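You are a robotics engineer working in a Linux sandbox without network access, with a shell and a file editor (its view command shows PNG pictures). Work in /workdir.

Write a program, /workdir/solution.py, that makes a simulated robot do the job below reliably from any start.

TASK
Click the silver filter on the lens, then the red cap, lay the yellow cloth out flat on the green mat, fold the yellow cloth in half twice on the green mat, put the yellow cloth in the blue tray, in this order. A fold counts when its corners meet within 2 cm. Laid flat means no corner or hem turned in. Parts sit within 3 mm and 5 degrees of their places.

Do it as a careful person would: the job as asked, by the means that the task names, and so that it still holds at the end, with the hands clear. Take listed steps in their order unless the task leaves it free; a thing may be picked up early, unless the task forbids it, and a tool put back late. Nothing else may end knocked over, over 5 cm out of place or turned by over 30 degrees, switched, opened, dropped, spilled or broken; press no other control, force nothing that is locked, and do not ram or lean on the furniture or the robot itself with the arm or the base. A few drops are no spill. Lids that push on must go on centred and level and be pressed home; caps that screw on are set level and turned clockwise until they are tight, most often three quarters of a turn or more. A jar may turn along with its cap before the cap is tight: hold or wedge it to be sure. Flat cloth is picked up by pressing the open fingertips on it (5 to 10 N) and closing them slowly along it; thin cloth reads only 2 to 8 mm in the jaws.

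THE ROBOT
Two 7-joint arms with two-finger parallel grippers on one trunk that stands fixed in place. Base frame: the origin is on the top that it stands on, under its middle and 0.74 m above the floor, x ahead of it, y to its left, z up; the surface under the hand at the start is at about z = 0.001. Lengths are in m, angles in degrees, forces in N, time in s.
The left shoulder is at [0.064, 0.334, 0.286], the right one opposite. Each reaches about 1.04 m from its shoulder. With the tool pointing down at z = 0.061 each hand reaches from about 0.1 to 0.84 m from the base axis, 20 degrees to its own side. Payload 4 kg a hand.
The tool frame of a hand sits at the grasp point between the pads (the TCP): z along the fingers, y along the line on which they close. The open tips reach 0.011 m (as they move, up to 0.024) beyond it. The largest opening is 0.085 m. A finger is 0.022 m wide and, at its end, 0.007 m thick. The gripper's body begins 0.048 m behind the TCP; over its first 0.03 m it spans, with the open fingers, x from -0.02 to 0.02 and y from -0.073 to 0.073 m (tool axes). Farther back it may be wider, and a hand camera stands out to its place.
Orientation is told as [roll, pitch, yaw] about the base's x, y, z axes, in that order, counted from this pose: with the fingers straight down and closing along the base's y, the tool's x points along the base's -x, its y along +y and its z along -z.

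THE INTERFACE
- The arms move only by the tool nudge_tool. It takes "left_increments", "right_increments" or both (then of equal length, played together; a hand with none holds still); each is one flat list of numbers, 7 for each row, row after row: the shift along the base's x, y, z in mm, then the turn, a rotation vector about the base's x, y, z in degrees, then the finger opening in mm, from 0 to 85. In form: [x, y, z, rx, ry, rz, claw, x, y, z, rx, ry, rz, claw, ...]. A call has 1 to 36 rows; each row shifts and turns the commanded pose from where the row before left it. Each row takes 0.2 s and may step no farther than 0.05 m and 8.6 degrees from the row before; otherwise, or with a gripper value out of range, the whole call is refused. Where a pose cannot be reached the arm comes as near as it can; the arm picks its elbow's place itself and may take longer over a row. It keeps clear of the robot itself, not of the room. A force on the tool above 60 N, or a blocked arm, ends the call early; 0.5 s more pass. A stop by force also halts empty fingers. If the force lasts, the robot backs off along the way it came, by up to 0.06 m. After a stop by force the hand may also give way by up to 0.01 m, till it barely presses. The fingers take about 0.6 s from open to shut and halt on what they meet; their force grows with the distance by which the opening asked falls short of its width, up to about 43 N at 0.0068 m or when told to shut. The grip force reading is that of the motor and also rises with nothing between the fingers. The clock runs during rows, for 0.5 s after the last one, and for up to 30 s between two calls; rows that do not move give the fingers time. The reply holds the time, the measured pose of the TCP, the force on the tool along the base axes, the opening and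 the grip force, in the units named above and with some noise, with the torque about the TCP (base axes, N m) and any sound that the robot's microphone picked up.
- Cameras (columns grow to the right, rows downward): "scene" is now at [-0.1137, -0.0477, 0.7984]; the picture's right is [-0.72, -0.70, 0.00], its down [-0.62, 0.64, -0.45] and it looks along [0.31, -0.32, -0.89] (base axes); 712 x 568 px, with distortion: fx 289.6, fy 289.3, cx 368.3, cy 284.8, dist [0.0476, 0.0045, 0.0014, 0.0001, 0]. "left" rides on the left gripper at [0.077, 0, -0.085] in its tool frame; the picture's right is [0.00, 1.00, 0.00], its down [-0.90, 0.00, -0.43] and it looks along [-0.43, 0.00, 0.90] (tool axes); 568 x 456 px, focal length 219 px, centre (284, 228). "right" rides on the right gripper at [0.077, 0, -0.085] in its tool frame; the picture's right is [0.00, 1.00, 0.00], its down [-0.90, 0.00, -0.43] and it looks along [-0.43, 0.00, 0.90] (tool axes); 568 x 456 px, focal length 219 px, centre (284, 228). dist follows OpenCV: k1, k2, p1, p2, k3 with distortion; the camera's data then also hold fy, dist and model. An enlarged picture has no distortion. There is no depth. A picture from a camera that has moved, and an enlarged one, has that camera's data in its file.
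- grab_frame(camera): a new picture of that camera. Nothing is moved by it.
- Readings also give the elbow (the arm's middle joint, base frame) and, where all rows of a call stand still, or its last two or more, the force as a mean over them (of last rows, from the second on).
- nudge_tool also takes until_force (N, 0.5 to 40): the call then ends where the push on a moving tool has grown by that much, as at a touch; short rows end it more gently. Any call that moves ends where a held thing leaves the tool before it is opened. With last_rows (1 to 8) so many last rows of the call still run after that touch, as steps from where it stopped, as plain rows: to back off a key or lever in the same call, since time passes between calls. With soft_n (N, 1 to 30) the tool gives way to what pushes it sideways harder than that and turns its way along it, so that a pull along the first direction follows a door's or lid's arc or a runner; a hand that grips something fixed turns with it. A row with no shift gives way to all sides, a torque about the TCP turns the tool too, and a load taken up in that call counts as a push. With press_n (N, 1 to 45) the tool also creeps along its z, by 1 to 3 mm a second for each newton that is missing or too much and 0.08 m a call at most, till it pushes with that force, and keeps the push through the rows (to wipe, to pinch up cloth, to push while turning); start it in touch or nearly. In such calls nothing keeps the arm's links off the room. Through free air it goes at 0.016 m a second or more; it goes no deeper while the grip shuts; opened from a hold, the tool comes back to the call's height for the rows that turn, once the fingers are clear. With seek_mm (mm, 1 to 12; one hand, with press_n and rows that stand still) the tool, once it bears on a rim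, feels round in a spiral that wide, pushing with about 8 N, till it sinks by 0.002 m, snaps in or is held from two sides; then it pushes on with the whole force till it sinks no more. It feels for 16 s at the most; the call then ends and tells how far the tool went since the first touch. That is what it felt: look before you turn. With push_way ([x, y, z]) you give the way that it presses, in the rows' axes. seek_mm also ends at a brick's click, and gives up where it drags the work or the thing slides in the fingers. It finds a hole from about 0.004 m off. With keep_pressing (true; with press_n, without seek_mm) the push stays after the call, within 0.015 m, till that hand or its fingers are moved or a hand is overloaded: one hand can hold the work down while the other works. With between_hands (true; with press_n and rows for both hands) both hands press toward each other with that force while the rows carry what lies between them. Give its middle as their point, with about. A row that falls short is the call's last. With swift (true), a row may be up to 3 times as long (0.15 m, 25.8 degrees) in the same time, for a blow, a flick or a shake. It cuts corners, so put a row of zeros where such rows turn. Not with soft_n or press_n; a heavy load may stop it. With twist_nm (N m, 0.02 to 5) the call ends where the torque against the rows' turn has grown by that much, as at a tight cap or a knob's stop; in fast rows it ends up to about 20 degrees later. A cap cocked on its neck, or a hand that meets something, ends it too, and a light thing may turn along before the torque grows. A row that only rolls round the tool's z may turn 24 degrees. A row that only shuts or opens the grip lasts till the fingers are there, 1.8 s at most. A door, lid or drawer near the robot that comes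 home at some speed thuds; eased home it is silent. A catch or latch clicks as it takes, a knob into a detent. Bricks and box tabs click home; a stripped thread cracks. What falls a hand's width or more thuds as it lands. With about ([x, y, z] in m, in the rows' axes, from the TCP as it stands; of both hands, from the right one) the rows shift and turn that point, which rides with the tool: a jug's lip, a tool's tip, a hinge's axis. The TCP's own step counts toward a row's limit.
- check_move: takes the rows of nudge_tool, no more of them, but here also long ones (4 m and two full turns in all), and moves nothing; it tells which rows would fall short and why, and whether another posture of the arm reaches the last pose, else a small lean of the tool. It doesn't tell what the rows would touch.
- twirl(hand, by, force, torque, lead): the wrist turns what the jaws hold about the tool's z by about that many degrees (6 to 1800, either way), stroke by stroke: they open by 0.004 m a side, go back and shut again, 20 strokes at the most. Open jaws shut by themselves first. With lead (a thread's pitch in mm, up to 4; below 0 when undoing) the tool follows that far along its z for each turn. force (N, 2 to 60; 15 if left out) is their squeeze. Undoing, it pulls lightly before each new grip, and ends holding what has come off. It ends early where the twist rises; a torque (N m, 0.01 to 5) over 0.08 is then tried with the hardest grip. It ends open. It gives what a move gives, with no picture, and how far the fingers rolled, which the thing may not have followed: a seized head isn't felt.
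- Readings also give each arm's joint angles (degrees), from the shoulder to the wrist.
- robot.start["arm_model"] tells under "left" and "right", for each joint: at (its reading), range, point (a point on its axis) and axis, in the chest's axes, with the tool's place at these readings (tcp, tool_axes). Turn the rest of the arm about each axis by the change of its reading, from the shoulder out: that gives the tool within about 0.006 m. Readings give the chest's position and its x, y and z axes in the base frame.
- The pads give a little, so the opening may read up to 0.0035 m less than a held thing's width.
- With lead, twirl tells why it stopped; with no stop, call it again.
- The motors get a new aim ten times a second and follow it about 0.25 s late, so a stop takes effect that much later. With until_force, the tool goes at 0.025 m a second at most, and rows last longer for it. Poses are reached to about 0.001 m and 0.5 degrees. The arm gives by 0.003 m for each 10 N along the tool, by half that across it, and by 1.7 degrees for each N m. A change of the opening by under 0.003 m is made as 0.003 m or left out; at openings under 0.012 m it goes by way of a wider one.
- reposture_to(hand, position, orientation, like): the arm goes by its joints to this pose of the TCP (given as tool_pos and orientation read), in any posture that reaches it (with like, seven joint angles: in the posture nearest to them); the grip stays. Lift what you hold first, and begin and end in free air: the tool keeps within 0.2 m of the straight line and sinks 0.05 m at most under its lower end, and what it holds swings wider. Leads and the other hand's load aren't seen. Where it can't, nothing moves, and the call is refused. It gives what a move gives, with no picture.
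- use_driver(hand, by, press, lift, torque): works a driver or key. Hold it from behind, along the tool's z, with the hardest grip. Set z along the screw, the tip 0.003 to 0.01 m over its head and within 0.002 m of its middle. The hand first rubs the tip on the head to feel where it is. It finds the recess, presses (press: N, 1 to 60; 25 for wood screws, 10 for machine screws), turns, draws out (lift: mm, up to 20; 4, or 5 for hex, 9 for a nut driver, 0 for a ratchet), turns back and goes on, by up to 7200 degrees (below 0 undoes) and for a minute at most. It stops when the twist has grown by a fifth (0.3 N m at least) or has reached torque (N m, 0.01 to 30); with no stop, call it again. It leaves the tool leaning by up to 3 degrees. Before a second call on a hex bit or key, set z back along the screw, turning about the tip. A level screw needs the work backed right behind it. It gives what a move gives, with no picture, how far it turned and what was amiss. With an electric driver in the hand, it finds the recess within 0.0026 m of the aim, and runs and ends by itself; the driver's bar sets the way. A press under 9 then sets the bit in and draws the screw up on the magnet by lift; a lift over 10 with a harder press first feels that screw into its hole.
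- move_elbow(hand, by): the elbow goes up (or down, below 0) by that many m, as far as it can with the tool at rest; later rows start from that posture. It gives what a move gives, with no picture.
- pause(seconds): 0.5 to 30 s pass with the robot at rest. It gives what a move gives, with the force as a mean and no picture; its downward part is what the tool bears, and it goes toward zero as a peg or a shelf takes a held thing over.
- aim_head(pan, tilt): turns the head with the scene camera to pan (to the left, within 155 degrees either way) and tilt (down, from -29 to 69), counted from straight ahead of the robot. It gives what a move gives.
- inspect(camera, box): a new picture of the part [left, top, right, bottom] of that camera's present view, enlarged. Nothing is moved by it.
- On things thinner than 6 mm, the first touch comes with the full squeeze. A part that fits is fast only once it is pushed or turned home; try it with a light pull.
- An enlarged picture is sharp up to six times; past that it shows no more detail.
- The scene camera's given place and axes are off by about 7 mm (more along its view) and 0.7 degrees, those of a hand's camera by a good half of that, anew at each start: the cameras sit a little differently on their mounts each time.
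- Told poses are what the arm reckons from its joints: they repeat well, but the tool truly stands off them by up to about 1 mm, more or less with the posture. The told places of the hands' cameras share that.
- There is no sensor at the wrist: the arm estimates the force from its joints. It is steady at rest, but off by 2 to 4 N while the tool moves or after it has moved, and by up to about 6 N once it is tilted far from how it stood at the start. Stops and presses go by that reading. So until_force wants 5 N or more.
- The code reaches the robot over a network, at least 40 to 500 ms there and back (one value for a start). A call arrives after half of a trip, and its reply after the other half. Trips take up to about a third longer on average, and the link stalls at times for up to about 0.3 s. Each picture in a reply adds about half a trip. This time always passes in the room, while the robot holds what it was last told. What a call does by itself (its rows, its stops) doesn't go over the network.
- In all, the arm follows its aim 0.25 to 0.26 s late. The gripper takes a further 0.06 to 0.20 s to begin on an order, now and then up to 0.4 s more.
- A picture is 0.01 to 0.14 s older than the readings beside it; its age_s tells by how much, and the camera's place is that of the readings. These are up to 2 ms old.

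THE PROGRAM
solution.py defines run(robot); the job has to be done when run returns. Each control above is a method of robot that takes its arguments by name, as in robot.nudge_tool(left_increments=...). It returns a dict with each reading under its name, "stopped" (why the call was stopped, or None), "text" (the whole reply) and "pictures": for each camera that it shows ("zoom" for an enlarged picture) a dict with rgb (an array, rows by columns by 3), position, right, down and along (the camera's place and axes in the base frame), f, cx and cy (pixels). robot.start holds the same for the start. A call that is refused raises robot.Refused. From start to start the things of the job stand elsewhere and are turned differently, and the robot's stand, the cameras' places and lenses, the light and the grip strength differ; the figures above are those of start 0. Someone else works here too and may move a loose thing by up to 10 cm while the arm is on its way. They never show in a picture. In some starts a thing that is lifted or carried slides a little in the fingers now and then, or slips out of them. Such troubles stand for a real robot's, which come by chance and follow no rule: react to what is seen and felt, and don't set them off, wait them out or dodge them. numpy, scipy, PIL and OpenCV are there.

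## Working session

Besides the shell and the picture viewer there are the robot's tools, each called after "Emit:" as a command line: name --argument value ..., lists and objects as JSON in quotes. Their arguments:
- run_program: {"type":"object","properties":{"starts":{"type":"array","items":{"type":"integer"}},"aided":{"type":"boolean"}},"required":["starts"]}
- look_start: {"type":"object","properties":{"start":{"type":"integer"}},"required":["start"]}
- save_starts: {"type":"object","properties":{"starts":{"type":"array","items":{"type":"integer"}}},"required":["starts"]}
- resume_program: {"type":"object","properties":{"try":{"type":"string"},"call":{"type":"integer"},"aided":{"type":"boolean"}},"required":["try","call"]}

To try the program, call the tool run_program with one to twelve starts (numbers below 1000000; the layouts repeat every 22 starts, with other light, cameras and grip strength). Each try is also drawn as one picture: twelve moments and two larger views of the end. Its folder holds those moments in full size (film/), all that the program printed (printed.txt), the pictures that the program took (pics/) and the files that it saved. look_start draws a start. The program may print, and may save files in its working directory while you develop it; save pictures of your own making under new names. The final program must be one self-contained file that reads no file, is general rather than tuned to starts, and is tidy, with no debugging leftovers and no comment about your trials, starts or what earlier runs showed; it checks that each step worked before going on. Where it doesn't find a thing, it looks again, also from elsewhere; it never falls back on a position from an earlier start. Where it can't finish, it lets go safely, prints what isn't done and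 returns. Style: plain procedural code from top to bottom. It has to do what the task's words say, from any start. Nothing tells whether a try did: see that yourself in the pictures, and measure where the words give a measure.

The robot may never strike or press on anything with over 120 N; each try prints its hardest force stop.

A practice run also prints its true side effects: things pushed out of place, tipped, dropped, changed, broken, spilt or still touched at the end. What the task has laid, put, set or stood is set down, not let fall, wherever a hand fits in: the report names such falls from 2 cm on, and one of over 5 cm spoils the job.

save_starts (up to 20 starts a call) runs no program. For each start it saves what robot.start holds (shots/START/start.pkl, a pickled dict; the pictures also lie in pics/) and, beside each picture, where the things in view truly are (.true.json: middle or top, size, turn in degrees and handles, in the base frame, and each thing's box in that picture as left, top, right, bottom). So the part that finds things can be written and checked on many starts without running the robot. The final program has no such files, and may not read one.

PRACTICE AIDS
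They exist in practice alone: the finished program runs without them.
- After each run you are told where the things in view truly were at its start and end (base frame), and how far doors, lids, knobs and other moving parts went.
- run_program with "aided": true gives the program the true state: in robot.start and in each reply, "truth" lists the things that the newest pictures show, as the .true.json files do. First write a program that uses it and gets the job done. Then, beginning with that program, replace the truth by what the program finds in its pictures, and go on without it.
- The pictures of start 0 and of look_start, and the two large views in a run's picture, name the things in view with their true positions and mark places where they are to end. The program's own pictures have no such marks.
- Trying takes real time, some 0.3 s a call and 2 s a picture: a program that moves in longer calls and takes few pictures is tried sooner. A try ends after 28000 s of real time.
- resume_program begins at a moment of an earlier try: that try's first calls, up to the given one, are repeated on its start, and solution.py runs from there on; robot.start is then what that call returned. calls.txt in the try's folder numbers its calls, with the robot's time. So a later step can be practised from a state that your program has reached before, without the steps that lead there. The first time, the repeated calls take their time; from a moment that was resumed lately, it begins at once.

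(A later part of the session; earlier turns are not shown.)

View /workdir/my/m.png

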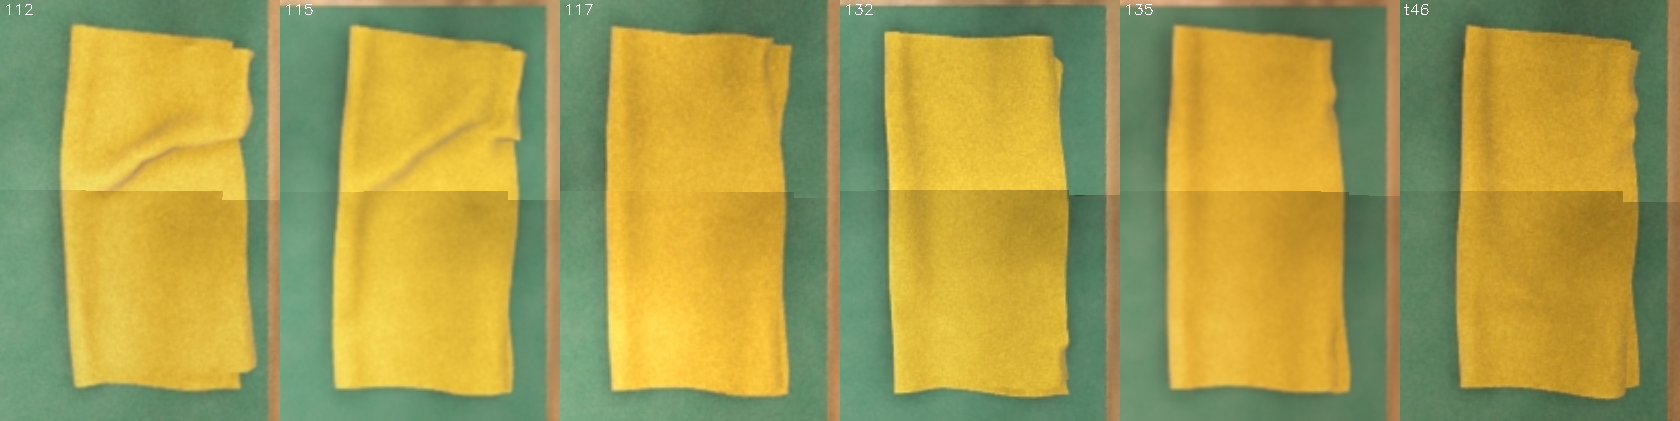

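```bash
cd /workdir && wc -l src/* && cat src/e_cloth.py
```

```text
  185 src/a_motion.py
  182 src/b_camera.py
  329 src/c_parts.py
  174 src/d_cloth_vision.py
  411 src/e_cloth.py
   67 src/f_main.py
 1348 total


# ---------------------------------------------------------------- holding the cloth

BITE, OVER = 0.046, 0.028
LAYER = 0.85      # the cloth's thickness under the fingertips, in mm
NO_WAY = np.zeros(2)


def surroundings():
    """What the hands must not meet while they work on the mat and over the tray."""
    points = bench['clutter']
    points = points[(outside(bench['mat'], points[:, :2]) > 0.02) & (outside(bench['tray'], points[:, :2]) > 0.02)]
    stack = column([*bench['lens'], 0], [*bench['lens'], STACK_TOP['cap']], 0.025)
    behind_tray = bench['tray'][1] + np.sign(bench['tray'][1] - bench['mat'][1]) * (bench['tray'][4] / 2 + 0.03)
    wall = np.mgrid[-0.2:0.6:0.015, 0:1, 0:0.6:0.015].reshape(3, -1).T + [0, behind_tray, 0]
    return cKDTree(np.vstack([robot_surfaces(), points, stack, wall]))


def plan_pinches(spots, later=()):
    """A cost and poses for pinching at each hand's spot: a place, the way that the jaws close, and its slack in degrees.

    `later` lists goals, as for `guide`, whose yaws count from these poses."""
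    obstacles = surroundings()
    options = {}
    for hand, (place, inward, slack) in spots.items():
        found = []
        for off in np.arange(-slack, slack + 1, 10):
            for yaw in (heading(inward) + off + 90, heading(inward) + off - 90):
                poses = [wound(hand, [*place, 0.002, yaw, *(lean * unit(yaw))]) for lean in range(-36, 37, 3)]
                costs = [max(crowding(hand, [shifted(pose, -back * inward)], obstacles) for back in {0, 0 if slack else 0.018})
                         + crowding(hand, [at_height(pose, 0.1)], obstacles) + (length(pose[4:]) / 20) ** 2 for pose in poses]
                best = np.argmin(costs)
                extra = (off / 30) ** 2 + ((poses[best][3] - azimuth(hand, poses[best]) - 180) / 180) ** 8
                for goal in later:
                    wanted = {hand: np.array([*goal[hand][:3], poses[best][3] + goal[hand][3], 0, 0])}
                    there = eased(wanted, wanted, obstacles)[hand]
                    extra += crowding(hand, [there], obstacles) + (length(there - wanted[hand]) / 30) ** 2
                found += [(costs[i] + extra, poses[i]) for i in range(best % 2, len(poses), 2)]
        options[hand] = sorted(found, key=lambda option: option[0])[:20]
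    choices = [dict(zip(spots, choice)) for choice in product(*options.values())]
    plans = [{hand: pose for hand, (_, pose) in choice.items()} for choice in choices]
    costs = [sum(cost for cost, _ in choice.values()) + 3 * np.sum(strains(plan, obstacles) ** 2) for choice, plan in zip(choices, plans)]
    return min(costs), plans[np.argmin(costs)]


def hem_spot(outline, place, across, bite):
    """The spot for taking all layers of the hem at this place: `bite` inside it, the way that `across` leads."""
    offsets = outline - place
    under_fingers = (np.abs(offsets @ unit(heading(across) + 90)) < 0.012) & (np.abs(offsets @ across) < 0.04)
    return place + (min(offsets[under_fingers] @ across, default=0) + bite) * across, across, 0


def jaw_way(pose, inward, width, layers=0):
    """Poses that shut the jaws step by step on the pose, the inner finger standing still on the cloth.

    The hand tilts so that the outer finger scrapes along the mat, under the lowest layer."""
    widths = [*np.linspace(width, 12, int(np.ceil((width - 12) / 7)) + 1), 0]
    tilts = np.degrees(np.arcsin(layers * LAYER / (np.maximum(widths, 12) + 7)))
    return [gripping(pose + [*(-inward * width / 2000), -tip_shortfall(width), 0, *(tilt * inward)], width)
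            for width, tilt in zip(widths, tilts)]


def holds_cloth(hand, least=0.001):
    return opening[hand] == 0 and least < readings[hand + '_gripper_width'] < 0.025


def apart(poses):
    """The poses, drawn away from each other if the hands would be close."""
    if len(poses) < 2:
        return poses
    between = (poses['left'] - poses['right'])[:2]
    extra = max(0.3 - length(between), 0) / 2 * direction(between)
    return {'right': shifted(poses['right'], -extra), 'left': shifted(poses['left'], extra)}


def hover(poses):
    """Brings the hands over their poses, and makes sure that the cloth still lies as it did."""
    for hand in HANDS:
        if hand not in poses or hand == 'left' and len(poses) == 2:
            park(hand)
    high = apart({hand: backed_off(pose, 0.17) for hand, pose in poses.items()})
    for hand, pose in eased(high, high, surroundings()).items():
        rise(hand)
        swing(hand, pose)
    move({hand: [gripping(backed_off(pose, 0.07), 48)] for hand, pose in poses.items()})
    if cloth_has_moved():
        raise Trouble('the cloth has been moved')


def pinch(poses, inwards, width, layers=1):
    """Presses the open fingertips on the cloth and closes them along it; a hand that misses tries again, harder."""
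    hover({hand: shifted(pose, -inwards[hand] * width / 2000) for hand, pose in poses.items()})
    hands = list(poses)
    for attempt in range(3):
        ways = {hand: jaw_way(shifted(poses[hand], z=0.002 + 0.001 * layers), inwards[hand], width, layers) for hand in hands}
        move({hand: [way[0] + [0, 0, z, 0, 0, 0, 0] for z in (0.03, 0.012, 0.006, 0)] for hand, way in ways.items()})
        move({hand: way[:1] * 3 + way + way[-1:] for hand, way in ways.items()},
             press_n=8 + layers + 2 * attempt, push_way=[0, 0, -1])
        hands = [hand for hand in hands if not holds_cloth(hand, 0.0018)]
        if not hands:
            return
        let_go({hand: inwards[hand] for hand in hands}, width, 0.02, press_n=4, push_way=[0, 0, -1])
    raise Trouble('the fingers did not catch the cloth')


def let_go(inwards, width=46, lift=0.08, **options):
    ways = {hand: jaw_way(where(hand), inward, width)[::-1] for hand, inward in inwards.items()}
    move({hand: way[:1] * 3 + way + way[-1:] for hand, way in ways.items()}, **options)
    guide([{hand: shifted(where(hand), z=lift)[:4] for hand in inwards}], 0.04)


def guide(goals, step=0.016, **options):
    """Takes the hands through the goals: for each hand its fingertips' place, its yaw and, if given, its opening."""
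    obstacles = surroundings()
    poses = {hand: where(hand) for hand in goals[0]}
    last, ways = dict(poses), {hand: [] for hand in poses}
    for goal in goals:
        ends = {hand: np.array([*goal[hand][:4], 0, 0], float) for hand in goal}
        count = int(max(length((ends[hand] - last[hand])[:3]) for hand in goal) / 0.06) + 1
        for part in np.arange(1, count + 1) / count:
            wanted = {hand: (last[hand] + part * (ends[hand] - last[hand])) * [1, 1, 1, 1, 0, 0] for hand in goal}
            poses = eased(wanted, poses, obstacles)
            for hand in ways:
                ways[hand].append(np.append(poses[hand], goal[hand][4:]))
        last = ends
    return move(ways, step, **options)


def carry(goals, step=0.016, **options):
    if not (guide(goals, step, **options) or options) or not all(holds_cloth(hand) for hand in goals[0]):
        raise Trouble('the cloth has slipped from the fingers')


def abreast(middle, z, half, yaws, *width):
    """A goal for both hands, the left one `half` from the middle and the right one opposite."""
    return {hand: [*(middle + sign * half), z, yaws[hand], *width] for hand, sign in zip(HANDS, (-1, 1))}


def held_line():
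    """The middle between the hands, the way from there to the left one, and their yaws."""
    right, left = (where(hand) for hand in HANDS)
    return (right[:2] + left[:2]) / 2, (left[:2] - right[:2]) / 2, {'right': right[3], 'left': left[3]}


def clear_hands():
    """Both hands rise, and the left one draws back toward its side."""
    poses = {hand: at_height(where(hand), max(where(hand)[2], 0.18)) for hand in HANDS}
    aside = {'right': poses['right'], 'left': shifted(poses['left'], (0, np.clip(0.1 - poses['left'][1], 0, 0.15)))}
    guide([{hand: pose[:4] for hand, pose in goal.items()} for goal in (poses, aside)], 0.04)


def put_cloth_down():
    """After a mishap: the hands set down what they still hold, from high up on a slant, so that it does not heap."""
    holding = [hand for hand in HANDS if holds_cloth(hand)]
    if holding and where(holding[0])[2] > 0.09:
        middle, half, yaws = held_line()
        across = unit(heading(half) + 90)
        to_centre = np.array([bench['far'] - SIDE / 2, bench['lane']]) - middle
        guide([abreast(middle + (across @ to_centre + np.copysign(0.12, across @ to_centre)) * across, 0.04, half, yaws)])
    if holding:
        move({hand: [at_height(where(hand), 0.015)] for hand in holding}, 0.02, until_force=10)
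    move({hand: [gripping(where(hand), max(opening[hand], 40))] for hand in HANDS})
    clear_hands()


# ---------------------------------------------------------------- laying the cloth flat

NEAREST = 0.074      # how near to the camera mast the cloth can hang
# The held hem's way, as distance ahead and height: the cloth comes to hang free, and the mat combs its other hem forward.
COMBING = [(-0.15, 0.2), (0, 0.34), (-0.005, 0.29), (-0.09, 0.247), (-0.233, 0.17)]


def choose_workplace():
    """Where the cloth is to lie: its far hem, and its middle along y, straight ahead of what stands on the mat."""
    mat = bench['mat']
    lane = min((0.0, FOOT['right'][1], FOOT['left'][1]), key=lambda y: abs(y - mat[1]))
    edge = mat[0] + mat[3] / 2
    room = (mat[4] - SIDE) / 2 - 0.03
    away = np.sign(mat[1] - bench['lens'][1])
    lane = away * max(away * lane, away * bench['lens'][1] + SIDE / 2 + 0.08)
    bench.update(lane=np.clip(lane, mat[1] - room, mat[1] + room), far=np.clip(NEAREST + SIDE, edge - 0.02, edge - 0.005))


def tip_pairs(outline, spent):
    """Pairs of tips for the right and the left hand, those first that look most like the ends of one hem.

    With each comes whether it is the clean far hem of a cloth that lies well open. Pairs near `spent` places rank lower."""
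    pairs = []
    for right, left in permutations(tips_of(outline), 2):
        across = left[0] - right[0]
        turn, span = wrapped(90 - heading(across)), length(across)
        if span > 0.16 and abs(turn) < 100:
            far = area_of(outline) > 0.55 and abs(turn) < 45 and unit(-turn) @ (right[0] - outline.mean(axis=0)) > 0.06
            ready = far and 0.315 < span < 0.365 and all(
                tip[3] and abs(wrapped(heading(tip[1]) + turn - way)) < 22 for tip, way in ((right, 135), (left, 225)))
            cost = (((span - 0.34) / (0.03 if span > 0.34 else 0.05)) ** 2 + (turn / 70) ** 2 - 4 * far - 3 * ready
                    + sum((max(tip[2] - 90, 0) / 17) ** 2 - 3 * tip[3] for tip in (right, left))
                    + 4 * max(sum(np.linalg.norm(places - [right[0], left[0]], axis=1).max() < 0.09 for places in spent) - 1, 0))
            pairs.append((cost, {'right': right, 'left': left}, ready))
    return [pair[1:] for pair in sorted(pairs, key=lambda pair: pair[0])]


def grip_at(hand, outline, tip, toward):
    """How the hand takes the cloth at a tip: a clean corner by the hem that leads `toward` the other hand, else from above.

    Gives the spot, and how much of the hem the grip gives up."""
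    place, inward, _, clean = tip
    along, across = sorted((unit(heading(inward) + bend) for bend in (45, -45)), key=lambda hem: -hem @ toward)
    grips = [(hem_spot(outline, place + 0.028 * along, across, 0.032), 0.028)] if clean else []
    grips += [((place + depth * inward, inward, 40), 0.7 * depth + 0.002) for depth in (0.038, 0.07, 0.095)]
    return next((grip for grip in grips if plan_pinches({hand: grip[0]})[0] < 4), grips[-1])


def hem_ways(spots):
    """The way into the cloth for each hand that takes a hem; a spot with slack is pinched from above."""
    return {hand: NO_WAY if slack else inward for hand, (_, inward, slack) in spots.items()}


def squared(angle, line):
    """The angle, turned by the least amount that lays it along a line of this heading."""
    return angle + wrapped(2 * (line - angle)) / 2


def lay_along(track, outline, tips):
    """Takes the cloth at two tips, stretches it and carries it through the track's x and z; tells whether they were in reach."""
    across = direction(tips['left'][0] - tips['right'][0])
    spots, turns, taut = {}, {}, SIDE
    for hand, sign in zip(HANDS, (1, -1)):
        spots[hand], inset = grip_at(hand, outline, tips[hand], sign * across)
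        turns[hand] = wrapped(90 - squared(heading(across), heading(spots[hand][1]) + 90))
        taut -= inset

    def goals(width, yaws):
        return [abreast(np.array([x, bench['lane']]), z, np.array([0, width / 2]), yaws) for x, z in track]

    cost, poses = plan_pinches(spots, goals(taut, turns)[1::len(track) - 2])
    if cost > 20:
        return False
    pinch(poses, hem_ways(spots), 44)
    middle, half, yaws = held_line()
    carry([abreast(middle, 0.08, half, yaws)])
    if length(half) < taut / 2:
        carry([abreast(middle, 0.08, direction(half) * taut / 2, yaws)], 0.003, until_force=7)
    carry(goals(2 * length(held_line()[1]) - 0.004, {hand: squared(yaws[hand] + turns[hand], 90) for hand in HANDS}))
    return True


def open_further(outline, spent, laid_out, from_above):
    """Lifts the cloth by two tips till it hangs free and lays it down again; tells whether it was laid out for good.

    A cloth that is ready for it, and was not just laid out, is laid away from the robot. Else it is laid toward the robot,
    on a way that is shallow at first, so that the mat combs the two free corners out to the far side."""
    far, near = bench['far'], max(bench['far'] - SIDE, NEAREST)
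    away = [(0.3, 0.3), (near, 0.36), (near, 0.335), (far - 0.045, 0.04), (far - 0.025, 0.012), (far - 0.025, 0.005)]
    toward = [(far + 0.015 + ahead, z) for ahead, z in COMBING] + [(max(far - 0.315, 0.125), 0.015)]
    for tips, ready in tip_pairs(outline, spent[-7:])[:6]:
        if from_above and not ready:
            tips = {hand: (*tip[:3], False) for hand, tip in tips.items()}
        spent.append(np.array([tips[hand][0] for hand in HANDS]))
        if ready and not laid_out and lay_along(away, outline, tips):
            spent.clear()
            let_go(dict.fromkeys(HANDS, unit(180)))
            return True
        if lay_along(toward, outline, tips):
            spent[-1:] = [np.array([where(hand)[:2] for hand in HANDS])] * 2
            let_go(dict.fromkeys(HANDS, NO_WAY), 48, press_n=4, push_way=[0, 0, -1])
            return False
        spent.pop()
    return untwist(outline)


def untwist(outline):
    """One hand lifts the cloth by a tip till it hangs free, and draws it across the mat."""
    away = np.sign(bench['mat'][1] - bench['lens'][1])
    hand = min(HANDS, key=lambda hand: abs(bench['mat'][1] + 0.15 * away - FOOT[hand][1]))
    for tip in sorted(tips_of(outline), key=lambda tip: tip[2] - 40 * tip[3]):
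        spots = {hand: grip_at(hand, outline, tip, tip[1])[0]}
        cost, poses = plan_pinches(spots)
        if cost < 10:
            pinch(poses, hem_ways(spots), 44)
            start = where(hand)
            track = [(0, 0.48), (-0.17, 0.48), (-0.17, 0.43), (-0.04, 0.35), (0.14, 0.21), (0.22, 0.015)]
            goals = [at_height(start, 0.1)[:4]]
            for aside, z in track:
                pose = placed(at_height(start, z), (bench['far'] - 0.17, bench['mat'][1] + away * aside))
                goals.append([*pose[:3], azimuth(hand, pose) + np.clip(start[3] - azimuth(hand, start), 60, 300)])
            carry([{hand: goal} for goal in goals], 0.02)
            let_go({hand: NO_WAY}, 48, press_n=4, push_way=[0, 0, -1])
            return False
    raise Trouble("the cloth's corners are out of reach")


# ---------------------------------------------------------------- folding

def follow(origin, way, steps):
    """Goals that take the held hem, square to `way`, through steps of distance ahead and height."""
    _, half, yaws = held_line()
    half = length(half) * direction(half - (half @ way) * way)
    yaws = {hand: squared(yaw, heading(half)) for hand, yaw in yaws.items()}
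    return [abreast(origin + ahead * way, z, half, yaws) for ahead, z in steps]


def see_free_hem(middle, way, span):
    """The right and the left corner of the hem that lies about here, ahead of the hands, and the flaws of both."""
    across = unit(squared(heading(held_line()[1]), heading(way) + 90))
    places = [middle + sign * span / 2 * across for sign in (-1, 1)]
    return zip(*(see_corner(picture(hand, [*place, 0], 1.5), place, way + direction(place - middle)) for hand, place in zip(HANDS, places)))


def lay_hem(middle, way, overhang):
    """Lays the held hem down at this place and pats it flat; once free, it reaches beyond the fingers by the overhang."""
    landing = middle - overhang * way
    carry(follow(landing, way, [(-0.07, 0.085), (-0.015, 0.03), (0, 0.016)]))
    let_go(dict.fromkeys(HANDS, -way), 1000 * overhang + 22, 0.027)
    pat = follow(landing, way, [(overhang / 2, z / 1000) for z in (40, 40, 40, 16, 4, 4, 45)])
    guide([{hand: [*pose, 6] for hand, pose in goal.items()} for goal in pat], 0.006)
    clear_hands()


def fold_once(outline):
    """Lifts the cloth by its far hem, lays the free half down with its hem at the far side, and the held half back over it."""
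    origin, way = np.array([min(bench['far'] - 0.005, 0.445), bench['lane']]), unit(0)
    right, left = quadrangle(outline)[1:3]
    tips = {hand: (corner, unit(heading(left - right) + bend), 90, True) for hand, corner, bend in zip(HANDS, (right, left), (45, 135))}
    if not lay_along([(origin[0] + ahead, z) for ahead, z in COMBING], outline, tips):
        raise Trouble("the cloth's corners are out of reach")
    for tries in range(4):
        carry(follow(origin, way, ([(-0.1, 0.3)] + COMBING[1:] if tries else []) + [(-0.225, 0.135), (-0.15, 0.105)]))
        (right, left), flaws = see_free_hem(origin, way, SIDE)
        if max(*map(length, flaws), SIDE - length(left - right), abs((left - right) @ way) / 2) < 0.014 + 0.002 * tries:
            break
    lay_hem((right + left) / 2, unit(heading(left - right) - 90), 0.024)


def fold_again(outline):
    """Folds the strip by its end away from the tray.

    The other end is rolled over on the mat, so that its two layers do not part, and drawn back a little till both are taut."""
    side = np.sign(bench['lane'] - bench['tray'][1])
    near, far = quadrangle(outline)[[3, 2] if side > 0 else [0, 1]]
    along = direction(far - near)
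    way = side * unit(heading(along) + 90)
    spots = {hand: hem_spot(outline, place, -way, BITE) for hand, place in zip(HANDS, (near + 0.028 * along, far - 0.026 * along))}
    cost, poses = plan_pinches(spots)
    if cost > 40:
        raise Trouble("the cloth's corners are out of reach")
    pinch(poses, hem_ways(spots), 1000 * BITE + 8, 2)

    origin, less = (near + far) / 2 + 0.012 * way, BITE - 0.046
    rolling = [(0.06, 0.293 - less), (-0.015, 0.295 - less), (-0.1, 0.278 - less), (-0.24, 0.18 - less), (-0.295 + less, 0.09), (-0.34 + less, 0.08)]
    carry(follow(origin, way, [(-0.09, 0.03), (-0.16, 0.2)] + rolling))
    for tries in range(3):
        carry(follow(origin, way, ([(-0.13, 0.345), (-0.1, 0.3)] + rolling if tries else []) + [(-0.275, 0.135), (-0.19, 0.105)]))
        (right, left), (_, lower) = see_free_hem(origin - 0.06 * way, way, SIDE / 2)
        if length(lower) < 0.04 and length(left - right) > SIDE / 2 - 0.03:
            break

    # The corners go midway between those of the two free layers. A lower one that does not show falls a little short.
    aim = left + (lower if 0.005 < length(lower) < 0.05 else -0.008 * way) / 2
    along = direction(left - right)
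    lay_hem(aim - (0.026 + length(held_line()[1])) * along, side * unit(heading(along) + 90), OVER)


# ---------------------------------------------------------------- into the tray

def drag_track(start, pointing, tray, hand):
    """Goals that draw the folded cloth by a corner along a diagonal of the tray; the hand turns as the cloth does."""
    toward = np.sign(tray[1] - start[1])
    if tray[0] + 0.18 < bench['far']:
        way = [(0.13, -0.13), (-0.069, 0.069)]
    else:      # No room beyond the tray: the cloth comes in from the near side.
        way = [(-0.1, -0.16), (-0.1, -0.05), (0.056, 0.078)]
    corners = [start] + [tray[:2] + x * unit(tray[2]) + toward * y * unit(tray[2] + 90) for x, y in way]
    end = corners[-1]
    goals, turn, tail = [], 0.0, start - 0.155 * pointing
    for place in np.vstack([np.linspace(a, b, int(length(b - a) / 0.04) + 2)[1:] for a, b in zip(corners, corners[1:])]):
        turn += wrapped(heading(place - tail) - heading(pointing))
        pointing = direction(place - tail)
        tail = place - 0.155 * pointing
        goals.append({hand: [*place, min(0.055, 0.02 + length(place - start) / 5, 0.012 + length(place - end) * 0.6), turn]})
    return goals


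def lies_in_tray():
    tray = bench['tray']
    pic = look_down(max(tray[0], 0.24), tray[1])
    outline = cloth_outline([pic], tray[:2], TRAY_RIM_Z)
    return outline is not None and outside(tray, outline).max() < 0.01


def into_tray(outline):
    """Pinches the tip where the two folds cross and draws the cloth over the rim, so that its layers stay on each other."""
    tray = see_tray()
    hand = min(HANDS, key=lambda hand: abs(length(tray[:2] - FOOT[hand]) - 0.55))
    tip, *beside = quadrangle(outline)[[0, 1, 3] if tray[1] < bench['lane'] else [3, 2, 0]]
    inward = direction(sum(direction(corner - tip) for corner in beside))
    place = tip + 0.024 * inward
    goals = drag_track(place, -inward, tray, hand)
    cost, poses = plan_pinches({hand: (place, unit(heading(inward) + 90), 0)}, goals[2::4] + goals[-1:])
    if cost > 40:
        raise Trouble('the cloth or the tray is out of reach')
    pinch(poses, {hand: NO_WAY}, 85)
    if length(where(other(hand))[:2] - tray[:2]) < 0.3:
        swing(other(hand), PARKED[other(hand)] + [0.29, 0, 0.12, 0, 30, 0])
    yaw = where(hand)[3]
    carry([{hand: [*goal[hand][:3], yaw + goal[hand][3]]} for goal in goals], 0.02)
    # The fingers let go, and pat the tip's ridge flat.
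    x, y, _, yaw = where(hand)[:4]
    steps = [(3, 0), (3, 12), (3, 30), (50, 30), (50, 6), (50, 6), (50, 6), (5, 6), (60, 6)]
    guide([{hand: [x, y, TRAY_FLOOR_Z + z / 1000, yaw, width]} for z, width in steps], 0.009)
```

```bash
cd /workdir && cat src/f_main.py && cat src/a_motion.py
```

```text
# ---------------------------------------------------------------- the job

def fit_part(name):
    shunned = []
    for tries_left in reversed(range(7)):
        try:
            return click_on(name, shunned, half_hidden=tries_left < 5)
        except (Trouble, robot.Refused):
            if not tries_left:
                raise
            for hand in HANDS:
                rise(hand)
            survey()


def put_cloth_away(left_to_do):
    """Looks at the cloth and does what comes next, till it lies folded in the tray."""
    bench['tray'] = find_tray()
    choose_workplace()
    folds, laid_out = 0, False       # what the cloth should have had done to it by now
    spent, tangled = [], 0
    for round_ in range(24):
        try:
            outline = see_cloth()
            if folds == 2 and lies_folded(outline, 2):
                left_to_do[:] = STEPS[4:]
                into_tray(outline)
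                if lies_in_tray():
                    return
            elif folds and lies_folded(outline, 1):
                folds = 2
                fold_again(outline)
            elif lies_flat(outline, 0.035 + 0.002 * round_):
                left_to_do[:], folds, laid_out = STEPS[3:], 1, False
                fold_once(outline)
            else:
                left_to_do[:], folds = STEPS[2:], 0
                tangled = tangled + 1 if area_of(outline) < 0.4 else 0
                laid_out = untwist(outline) if tangled % 4 == 2 else open_further(outline, spent, laid_out, round_ % 3 == 0)
        except (Trouble, robot.Refused):
            laid_out = False
            put_cloth_down()
    raise Trouble('too many tries with the cloth')


STEPS = ['click the filter on the lens', 'click the cap on', 'lay the cloth flat', 'fold the cloth twice',
         'put the cloth in the tray']


def run(the_robot):
    global robot
    robot = the_robot
    note(robot.start)
    opening.update(dict.fromkeys(HANDS, 85))
    left_to_do = list(STEPS)
    try:
        survey()
        for name in ('filter', 'cap'):
            fit_part(name)
            left_to_do.pop(0)
        put_cloth_away(left_to_do)
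    except (Trouble, robot.Refused) as trouble:
        print(f'Stopped, as {trouble}. Not done: {"; ".join(left_to_do)}.')
    for hand in HANDS:
        rise(hand)
"""Click the filter and the cap on the lens, lay the cloth flat, fold it twice and put it in the tray.

A hand's pose is [x, y, z, yaw, lean x, lean y]: the place of the shut fingertips, the turn about the
vertical (0: closing along y) and the way that the fingers lean from straight down, in degrees.
"""
from itertools import permutations, product

import cv2
import numpy as np
from scipy.optimize import least_squares
from scipy.spatial import cKDTree
from scipy.spatial.transform import Rotation

HANDS = ('right', 'left')
FOOT = {'right': np.array([0.06, -0.33]), 'left': np.array([0.06, 0.33])}
SHOULDER_Z, UPPER_ARM, FOREARM, WRIST_TO_TIP, TCP_TO_TIP = 0.286, 0.421, 0.314, 0.334, 0.024
DOWN = np.diag([-1.0, 1.0, -1.0])
UP = np.array([0.0, 0.0, 1.0])

robot = None
readings = {}
opening = {}


class Trouble(Exception):
    """A step went wrong."""


# ---------------------------------------------------------------- geometry

def unit(degrees):
    return np.array([np.cos(np.radians(degrees)), np.sin(np.radians(degrees))])


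def heading(v):
    return float(np.degrees(np.arctan2(v[1], v[0])))


def length(v):
    return float(np.linalg.norm(v))


def direction(v):
    return np.asarray(v, float) / max(length(v), 1e-9)


def wrapped(degrees):
    return (degrees + 180) % 360 - 180


def other(hand):
    return HANDS[1 - HANDS.index(hand)]


def tool_axes(pose):
    lean, spin = (cv2.Rodrigues(np.radians(turn))[0] for turn in ([pose[5], -pose[4], 0.0], [0.0, 0.0, pose[3]]))
    return lean @ spin @ DOWN


def shifted(pose, xy=(0, 0), z=0.0):
    return pose + [xy[0], xy[1], z, 0, 0, 0]


def at_height(pose, z):
    return shifted(pose, z=z - pose[2])


def tip_shortfall(width):
    """How much higher the fingertips stand at this opening (mm) than when shut, in m."""
    return 0.057 * (0.9947 - np.sqrt(1 - ((width / 2 - 5.86) / 57) ** 2))


# ---------------------------------------------------------------- the arms

def arm_points(hand, pose):
    """Shoulder, elbow and wrist for this pose with the elbow up, and by how much it overtaxes the joints."""
    fingers = tool_axes(pose)[:, 2]
    shoulder = np.array([*FOOT[hand], SHOULDER_Z])
    wrist = pose[:3] - WRIST_TO_TIP * fingers
    span = length(wrist - shoulder)
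    along = (wrist - shoulder) / span
    reach = np.clip((UPPER_ARM ** 2 - FOREARM ** 2 + span ** 2) / (2 * span), 0, UPPER_ARM)
    elbow = shoulder + reach * along + np.sqrt(UPPER_ARM ** 2 - reach ** 2) * direction(UP - along[2] * along)
    bend = np.degrees(np.arccos(np.clip(direction(wrist - elbow) @ fingers, -1, 1)))
    spin = pose[3] - heading(along)
    excess = np.maximum([(0.254 - span) / 0.004, (span - 0.71) / 0.002, (bend - 108) / 2,
                         (0.17 - length((wrist - shoulder)[:2])) / 0.005, (abs(spin - 180) - 170) / 1.5], 0)
    return shoulder, elbow, wrist, excess


def azimuth(hand, pose):
    return heading(pose[:2] - WRIST_TO_TIP * tool_axes(pose)[:2, 2] - FOOT[hand])


def wound(hand, pose):
    """The same pose with its yaw counted within the travel of the last joint."""
    pose = np.array(pose, float)
    pose[3] -= 360 * np.floor((pose[3] - azimuth(hand, pose)) / 360)
    return pose


def where(hand):
    axes = Rotation.from_euler('xyz', readings[hand + '_orientation'], degrees=True).as_matrix() @ DOWN
    fingers = axes[:, 2]
    lean = direction(fingers[:2]) * np.degrees(np.arccos(np.clip(-fingers[2], -1, 1)))
    pose = np.array([*(np.array(readings[hand + '_tool_pos']) + TCP_TO_TIP * fingers), 0, *lean])
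    spin = tool_axes(pose).T @ axes
    last_joint = readings[hand + '_joint angles'][6] * (1 if hand == 'right' else -1)
    about = azimuth(hand, pose) + 180 + last_joint
    pose[3] = about + wrapped(heading([spin[1, 1], spin[0, 1]]) - about)
    return pose


def note(reply):
    readings.update(reply)
    return reply


def rows_through(ways, step, turn=8.0):
    """Rows that take the hands in step through their lists of poses; a seventh number sets the opening."""
    last = {hand: where(hand) for hand in ways}
    grip = dict(opening)
    rows = {hand: [] for hand in ways}
    for goals in zip(*ways.values()):
        count = 1
        for hand, goal in zip(ways, goals):
            change = goal[:6] - last[hand]
            swing = np.hypot(change[3], 1.2 * length(change[4:]))
            count = max(count, np.ceil(length(change[:3]) / step), np.ceil(swing / turn))
        for hand, goal in zip(ways, goals):
            grip[hand] = goal[6] if len(goal) > 6 else grip[hand]
            poses = np.linspace(last[hand], goal[:6], int(count) + 1)
            for a, b in zip(poses, poses[1:]):
                before, after = tool_axes(a), tool_axes(b)
                shift = b[:3] - a[:3] - TCP_TO_TIP * (after - before)[:, 2]
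                spin = Rotation.from_matrix(after @ before.T).as_rotvec(degrees=True)
                rows[hand].append([*(1000 * shift), *spin, grip[hand]])
            last[hand] = goal[:6]
    return rows


def keep_elbow_up(hand):
    if length(readings[hand + '_elbow'] - arm_points(hand, where(hand))[1]) > 0.08:
        note(robot.move_elbow(hand=hand, by=0.3))


def play(rows, **options):
    """Runs the rows; tells whether they all ran. In free moves the elbows, which tend to drift, are set right on the way."""
    count = len(next(iter(rows.values())))
    for part in np.array_split(np.arange(count), np.ceil(count / (36 if options else 14))):
        reply = note(robot.nudge_tool(**{hand + '_increments': np.array(rows[hand], float)[part].ravel().tolist() for hand in rows},
                                      **options))
        opening.update({hand: rows[hand][part[-1]][6] for hand in rows})
        if reply['stopped'] or 'out of reach' in reply['text']:
            return False
        for hand in rows if count > 8 and not options else ():
            keep_elbow_up(hand)
    return True


def move(ways, step=0.04, **options):
    return play(rows_through(ways, step), **options)


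def gripping(pose, width):
    return np.append(pose[:6], width)


def elbow_up_joints(hand, pose):
    shoulder, elbow, wrist, _ = arm_points(hand, pose)
    turn = azimuth(hand, pose)
    upper, fore, fingers = (np.degrees(np.arctan2(v[:2] @ unit(turn), v[2])) % 360
                            for v in (elbow - shoulder, wrist - elbow, tool_axes(pose)[:, 2]))
    sign = 1 if hand == 'right' else -1
    spin = np.clip(pose[3] - turn - 180, -172, 172)
    return [float(v) for v in (sign * turn, wrapped(upper), 0, wrapped(fore - upper), 0, fingers - fore, sign * spin)]


def swing(hand, pose):
    """Through free air to the pose, with the elbow up."""
    axes = tool_axes(pose)
    note(robot.reposture_to(hand=hand, position=[float(v) for v in pose[:3] - TCP_TO_TIP * axes[:, 2]],
                            orientation=[float(v) for v in Rotation.from_matrix(axes @ DOWN).as_euler('xyz', True)],
                            like=elbow_up_joints(hand, pose)))
    keep_elbow_up(hand)
```

```bash
cd /workdir && cat src/d_cloth_vision.py
```

```text
# ---------------------------------------------------------------- seeing the cloth and the tray

SIDE = 0.35
CELL = 0.001
TRAY_FLOOR_Z, TRAY_RIM_Z = 0.004, 0.028


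def top_view(pics, middle, half, z):
    """A map of the level z, each cell from the picture that looks down on it most steeply."""
    points = grid(middle, half, CELL, z)
    slants = [np.where(in_view(pic, points), np.linalg.norm(points[..., :2] - pic['position'][:2], axis=2), np.inf)
              for pic in pics]
    views = np.array([sample(pic, points) for pic in pics])
    view = np.take_along_axis(views, np.argmin(slants, axis=0)[None, ..., None], axis=0)[0]
    return points, view * np.isfinite(np.min(slants, axis=0))[..., None]


def cloth_outline(pics, middle, z=0.004):
    """Points along the edge of the cloth, a millimetre apart and anticlockwise, or None."""
    points, view = top_view(pics, middle, 0.55, z)
    on_wood = np.minimum(*(outside(bench[name], points[..., :2]) for name in ('mat', 'tray'))) > 0
    glare = on_wood & (view[..., 2] > 0.62 * view[..., 1])
    mask = cv2.morphologyEx(cleaned(is_yellow(view) & ~glare, 3), cv2.MORPH_CLOSE, np.ones((5, 5), np.uint8))
    contours = cv2.findContours(mask, cv2.RETR_EXTERNAL, cv2.CHAIN_APPROX_NONE)[0]
    contour = max(contours, key=cv2.contourArea, default=None)
    if contour is None or cv2.contourArea(contour) * CELL ** 2 < 0.004:
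        return None
    edge = points[contour[::-1, 0, 1], contour[::-1, 0, 0], :2]
    run = np.concatenate([[0], np.cumsum(np.linalg.norm(np.diff(edge, axis=0), axis=1))])
    return np.column_stack([np.interp(np.arange(0, run[-1], 0.001), run, values) for values in edge.T])


def area_of(outline):
    """As a share of the whole cloth."""
    return cv2.contourArea(np.float32(outline)) / SIDE ** 2


def bends(outline, reach):
    """At each point of the outline: the heading into the cloth and the angle, between points `reach` mm to each side."""
    ahead, behind = (np.degrees(np.arctan2(*(np.roll(outline, shift, axis=0) - outline).T[::-1])) for shift in (-reach, reach))
    angles = (behind - ahead) % 360
    return ahead + angles / 2, angles


def is_smooth(corner, way):
    """Whether the last look at the cloth shows no fold or wrinkle just inside this corner; `way` is its heading."""
    a, b = np.mgrid[0.012:0.066:CELL, 0.012:0.066:CELL][..., None]
    points = np.dstack([corner + a * unit(way - 45) + b * unit(way + 45), np.full_like(a, 0.004)])
    pic = min(bench['views'], key=lambda pic: length(pic['position'][:2] - corner) - in_view(pic, points).all())
    shade = np.log(cv2.GaussianBlur(sum(channels(sample(pic, points))[:2]), (0, 0), 2))
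    return np.percentile(np.hypot(*np.gradient(shade)), 93) < 0.01


def tips_of(outline):
    """The outline's pointed places, each with the way into the cloth, its angle and whether it is a clean corner.

    A square tip may also be a fold's end, unless it is smooth or lies at the far side of a cloth that is well open."""
    (ways, angles), (wide_ways, wide_angles) = bends(outline, 30), bends(outline, 75)
    sharpest = np.min([np.roll(angles, shift) for shift in range(-20, 21)], axis=0)
    square = (np.abs(angles - 92) < 22) & (np.abs(wide_angles - 92) < 20) & (np.abs(wrapped(ways - wide_ways)) < 12)
    far = (area_of(outline) > 0.7) & (outline[:, 0] > outline[:, 0].mean() + 0.06)
    return [(outline[i], unit(wide_ways[i] if square[i] else ways[i]), angles[i],
             square[i] and (far[i] or is_smooth(outline[i], wide_ways[i])))
            for i in np.nonzero((angles == sharpest) & (angles < 140))[0]]


def corner_of(outline, outward):
    return outline[np.argmax(outline @ outward)]


def quadrangle(outline):
    """The four corners of a cloth that lies square: near right, far right, far left, near left."""
    turn = rectangle_around(outline)[2]
    return np.array([corner_of(outline, unit(turn + angle)) for angle in (225, 315, 45, 135)])


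def look_down(x, y):
    """A picture of the bench round this place, taken from the side of the robot's middle."""
    side = 1 if y < 0.15 else -1
    y += 0.12 * side
    hand = 'left' if y > 0 else 'right'
    park(other(hand))
    return overhead(hand, (x, y), 180 - 90 * side)


def see_cloth():
    lane = bench['lane']
    bench['scene'] = picture('scene')
    pics = bench['views'] = [look_down(0.3, lane + y) for y in (0.05, -0.18)]
    outline = cloth_outline(pics, (0.3, lane))
    if outline is None or outline[:, 1].max() > lane + 0.22:
        pics.append(look_down(0.3, lane + 0.26))
    if outline is None or outline[:, 1].min() < lane - 0.3:
        pics.append(look_down(0.3, lane - 0.4))
    outline = cloth_outline(pics, (0.3, lane)) if len(pics) > 2 else outline
    if outline is None:
        raise Trouble('the cloth is not in view')
    return outline


def cloth_has_moved():
    """Whether, since the last look at the cloth, it has both left some of the mat and covered some."""
    before, now = bench['scene']['rgb'], picture('scene')['rgb']
    return min(cleaned(is_yellow(a) & is_green(b) & ~is_yellow(b), 3).sum() for a, b in ((before, now), (now, before))) > 45


def see_corner(pic, near, outward):
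    """The cloth's corner that points this way, as the picture shows it near this place, and its flaw.

    That is the way to a second tip close by, as of a lower layer that peeps out; it is very long if the corner is turned in."""
    outline = cloth_outline([pic], near)
    nearby = np.zeros(0) if outline is None else np.linalg.norm(outline - near, axis=1) < 0.09
    if not nearby.any():
        raise Trouble('the cloth is not where it should be')
    corner = corner_of(outline[nearby], outward)
    tips = outline[(bends(outline, 6)[1] < 125) & (np.linalg.norm(outline - corner, axis=1) < 0.05)] - corner
    return corner, max(tips, key=length, default=np.zeros(2)) if is_whole(outline, corner, heading(outward) - 45) else direction(outward)


def is_whole(outline, corner, turn):
    """Whether this corner is pointed, with nothing missing along its two hems; `turn` is the heading of either."""
    gaps = np.linalg.norm(outline - corner, axis=1)
    nearby = outline[gaps < 0.05] - corner
    missing = sum(min((nearby @ unit(turn + angle + side)).max() for side in (0, 180)) for angle in (0, 90))
    return missing < (0.024 if bends(outline, 14)[1][gaps < 0.012].min() < 127 else 0.016)


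def lies_flat(outline, slack):
    """Whether the whole cloth shows, on the mat; `slack` is the share by which waves may shorten it."""
    corners = quadrangle(outline)
    sides = np.linalg.norm(corners - np.roll(corners, 1, axis=0), axis=1)
    return (area_of(outline) > 1 - slack and sides.min() > SIDE - 0.026 and outside(bench['mat'], outline).max() < 0.006
            and all(is_whole(outline, corner, rectangle_around(outline)[2]) for corner in corners))


def lies_folded(outline, times):
    """Whether the outline is that of the cloth in two or four even layers."""
    corners = quadrangle(outline)
    sides = np.linalg.norm(corners - np.roll(corners, -1, axis=0), axis=1)
    wanted = np.tile([SIDE / 2, SIDE / times], 2)
    return np.abs(sides - wanted).max() < 0.01 + 0.009 * times and abs(area_of(outline) * 2 ** times - 1.06) < 0.08 * times


def tray_in(pics, near, within):
    """The rectangle of the tray's rim, or None."""
    points = grid(near, within, 0.002, TRAY_RIM_Z)
    blue = largest_part(cleaned(np.any([is_blue(sample(pic, points)) for pic in pics], axis=0), 3))
    tray = rectangle_around(points[blue > 0][:, :2]) if blue.sum() > 1500 else None
    return tray if tray is not None and 0.2 < tray[3:].min() and tray[3:].max() < 0.32 else None


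def find_tray():
    """Where the tray stands, roughly; it is sought beside the mat too."""
    mat = bench['mat']
    tray = tray_in(bench['pics'], mat[:2], 0.75)
    for side in (-1, 1):
        if tray is None:
            tray = tray_in([look_down(0.28, mat[1] + side * 0.4)], mat[:2], 0.75)
    if tray is None:
        raise Trouble('the blue tray is not in view')
    return tray


def see_tray():
    """The tray, from right above it."""
    for _ in range(3):
        near = bench['tray'][:2]
        tray = tray_in([look_down(max(near[0], 0.24), near[1])], near, 0.3)
        bench['tray'] = find_tray() if tray is None else tray
        if tray is not None and length(tray[:2] - near) < 0.04:
            return tray
    raise Trouble('the blue tray is not in view')
```

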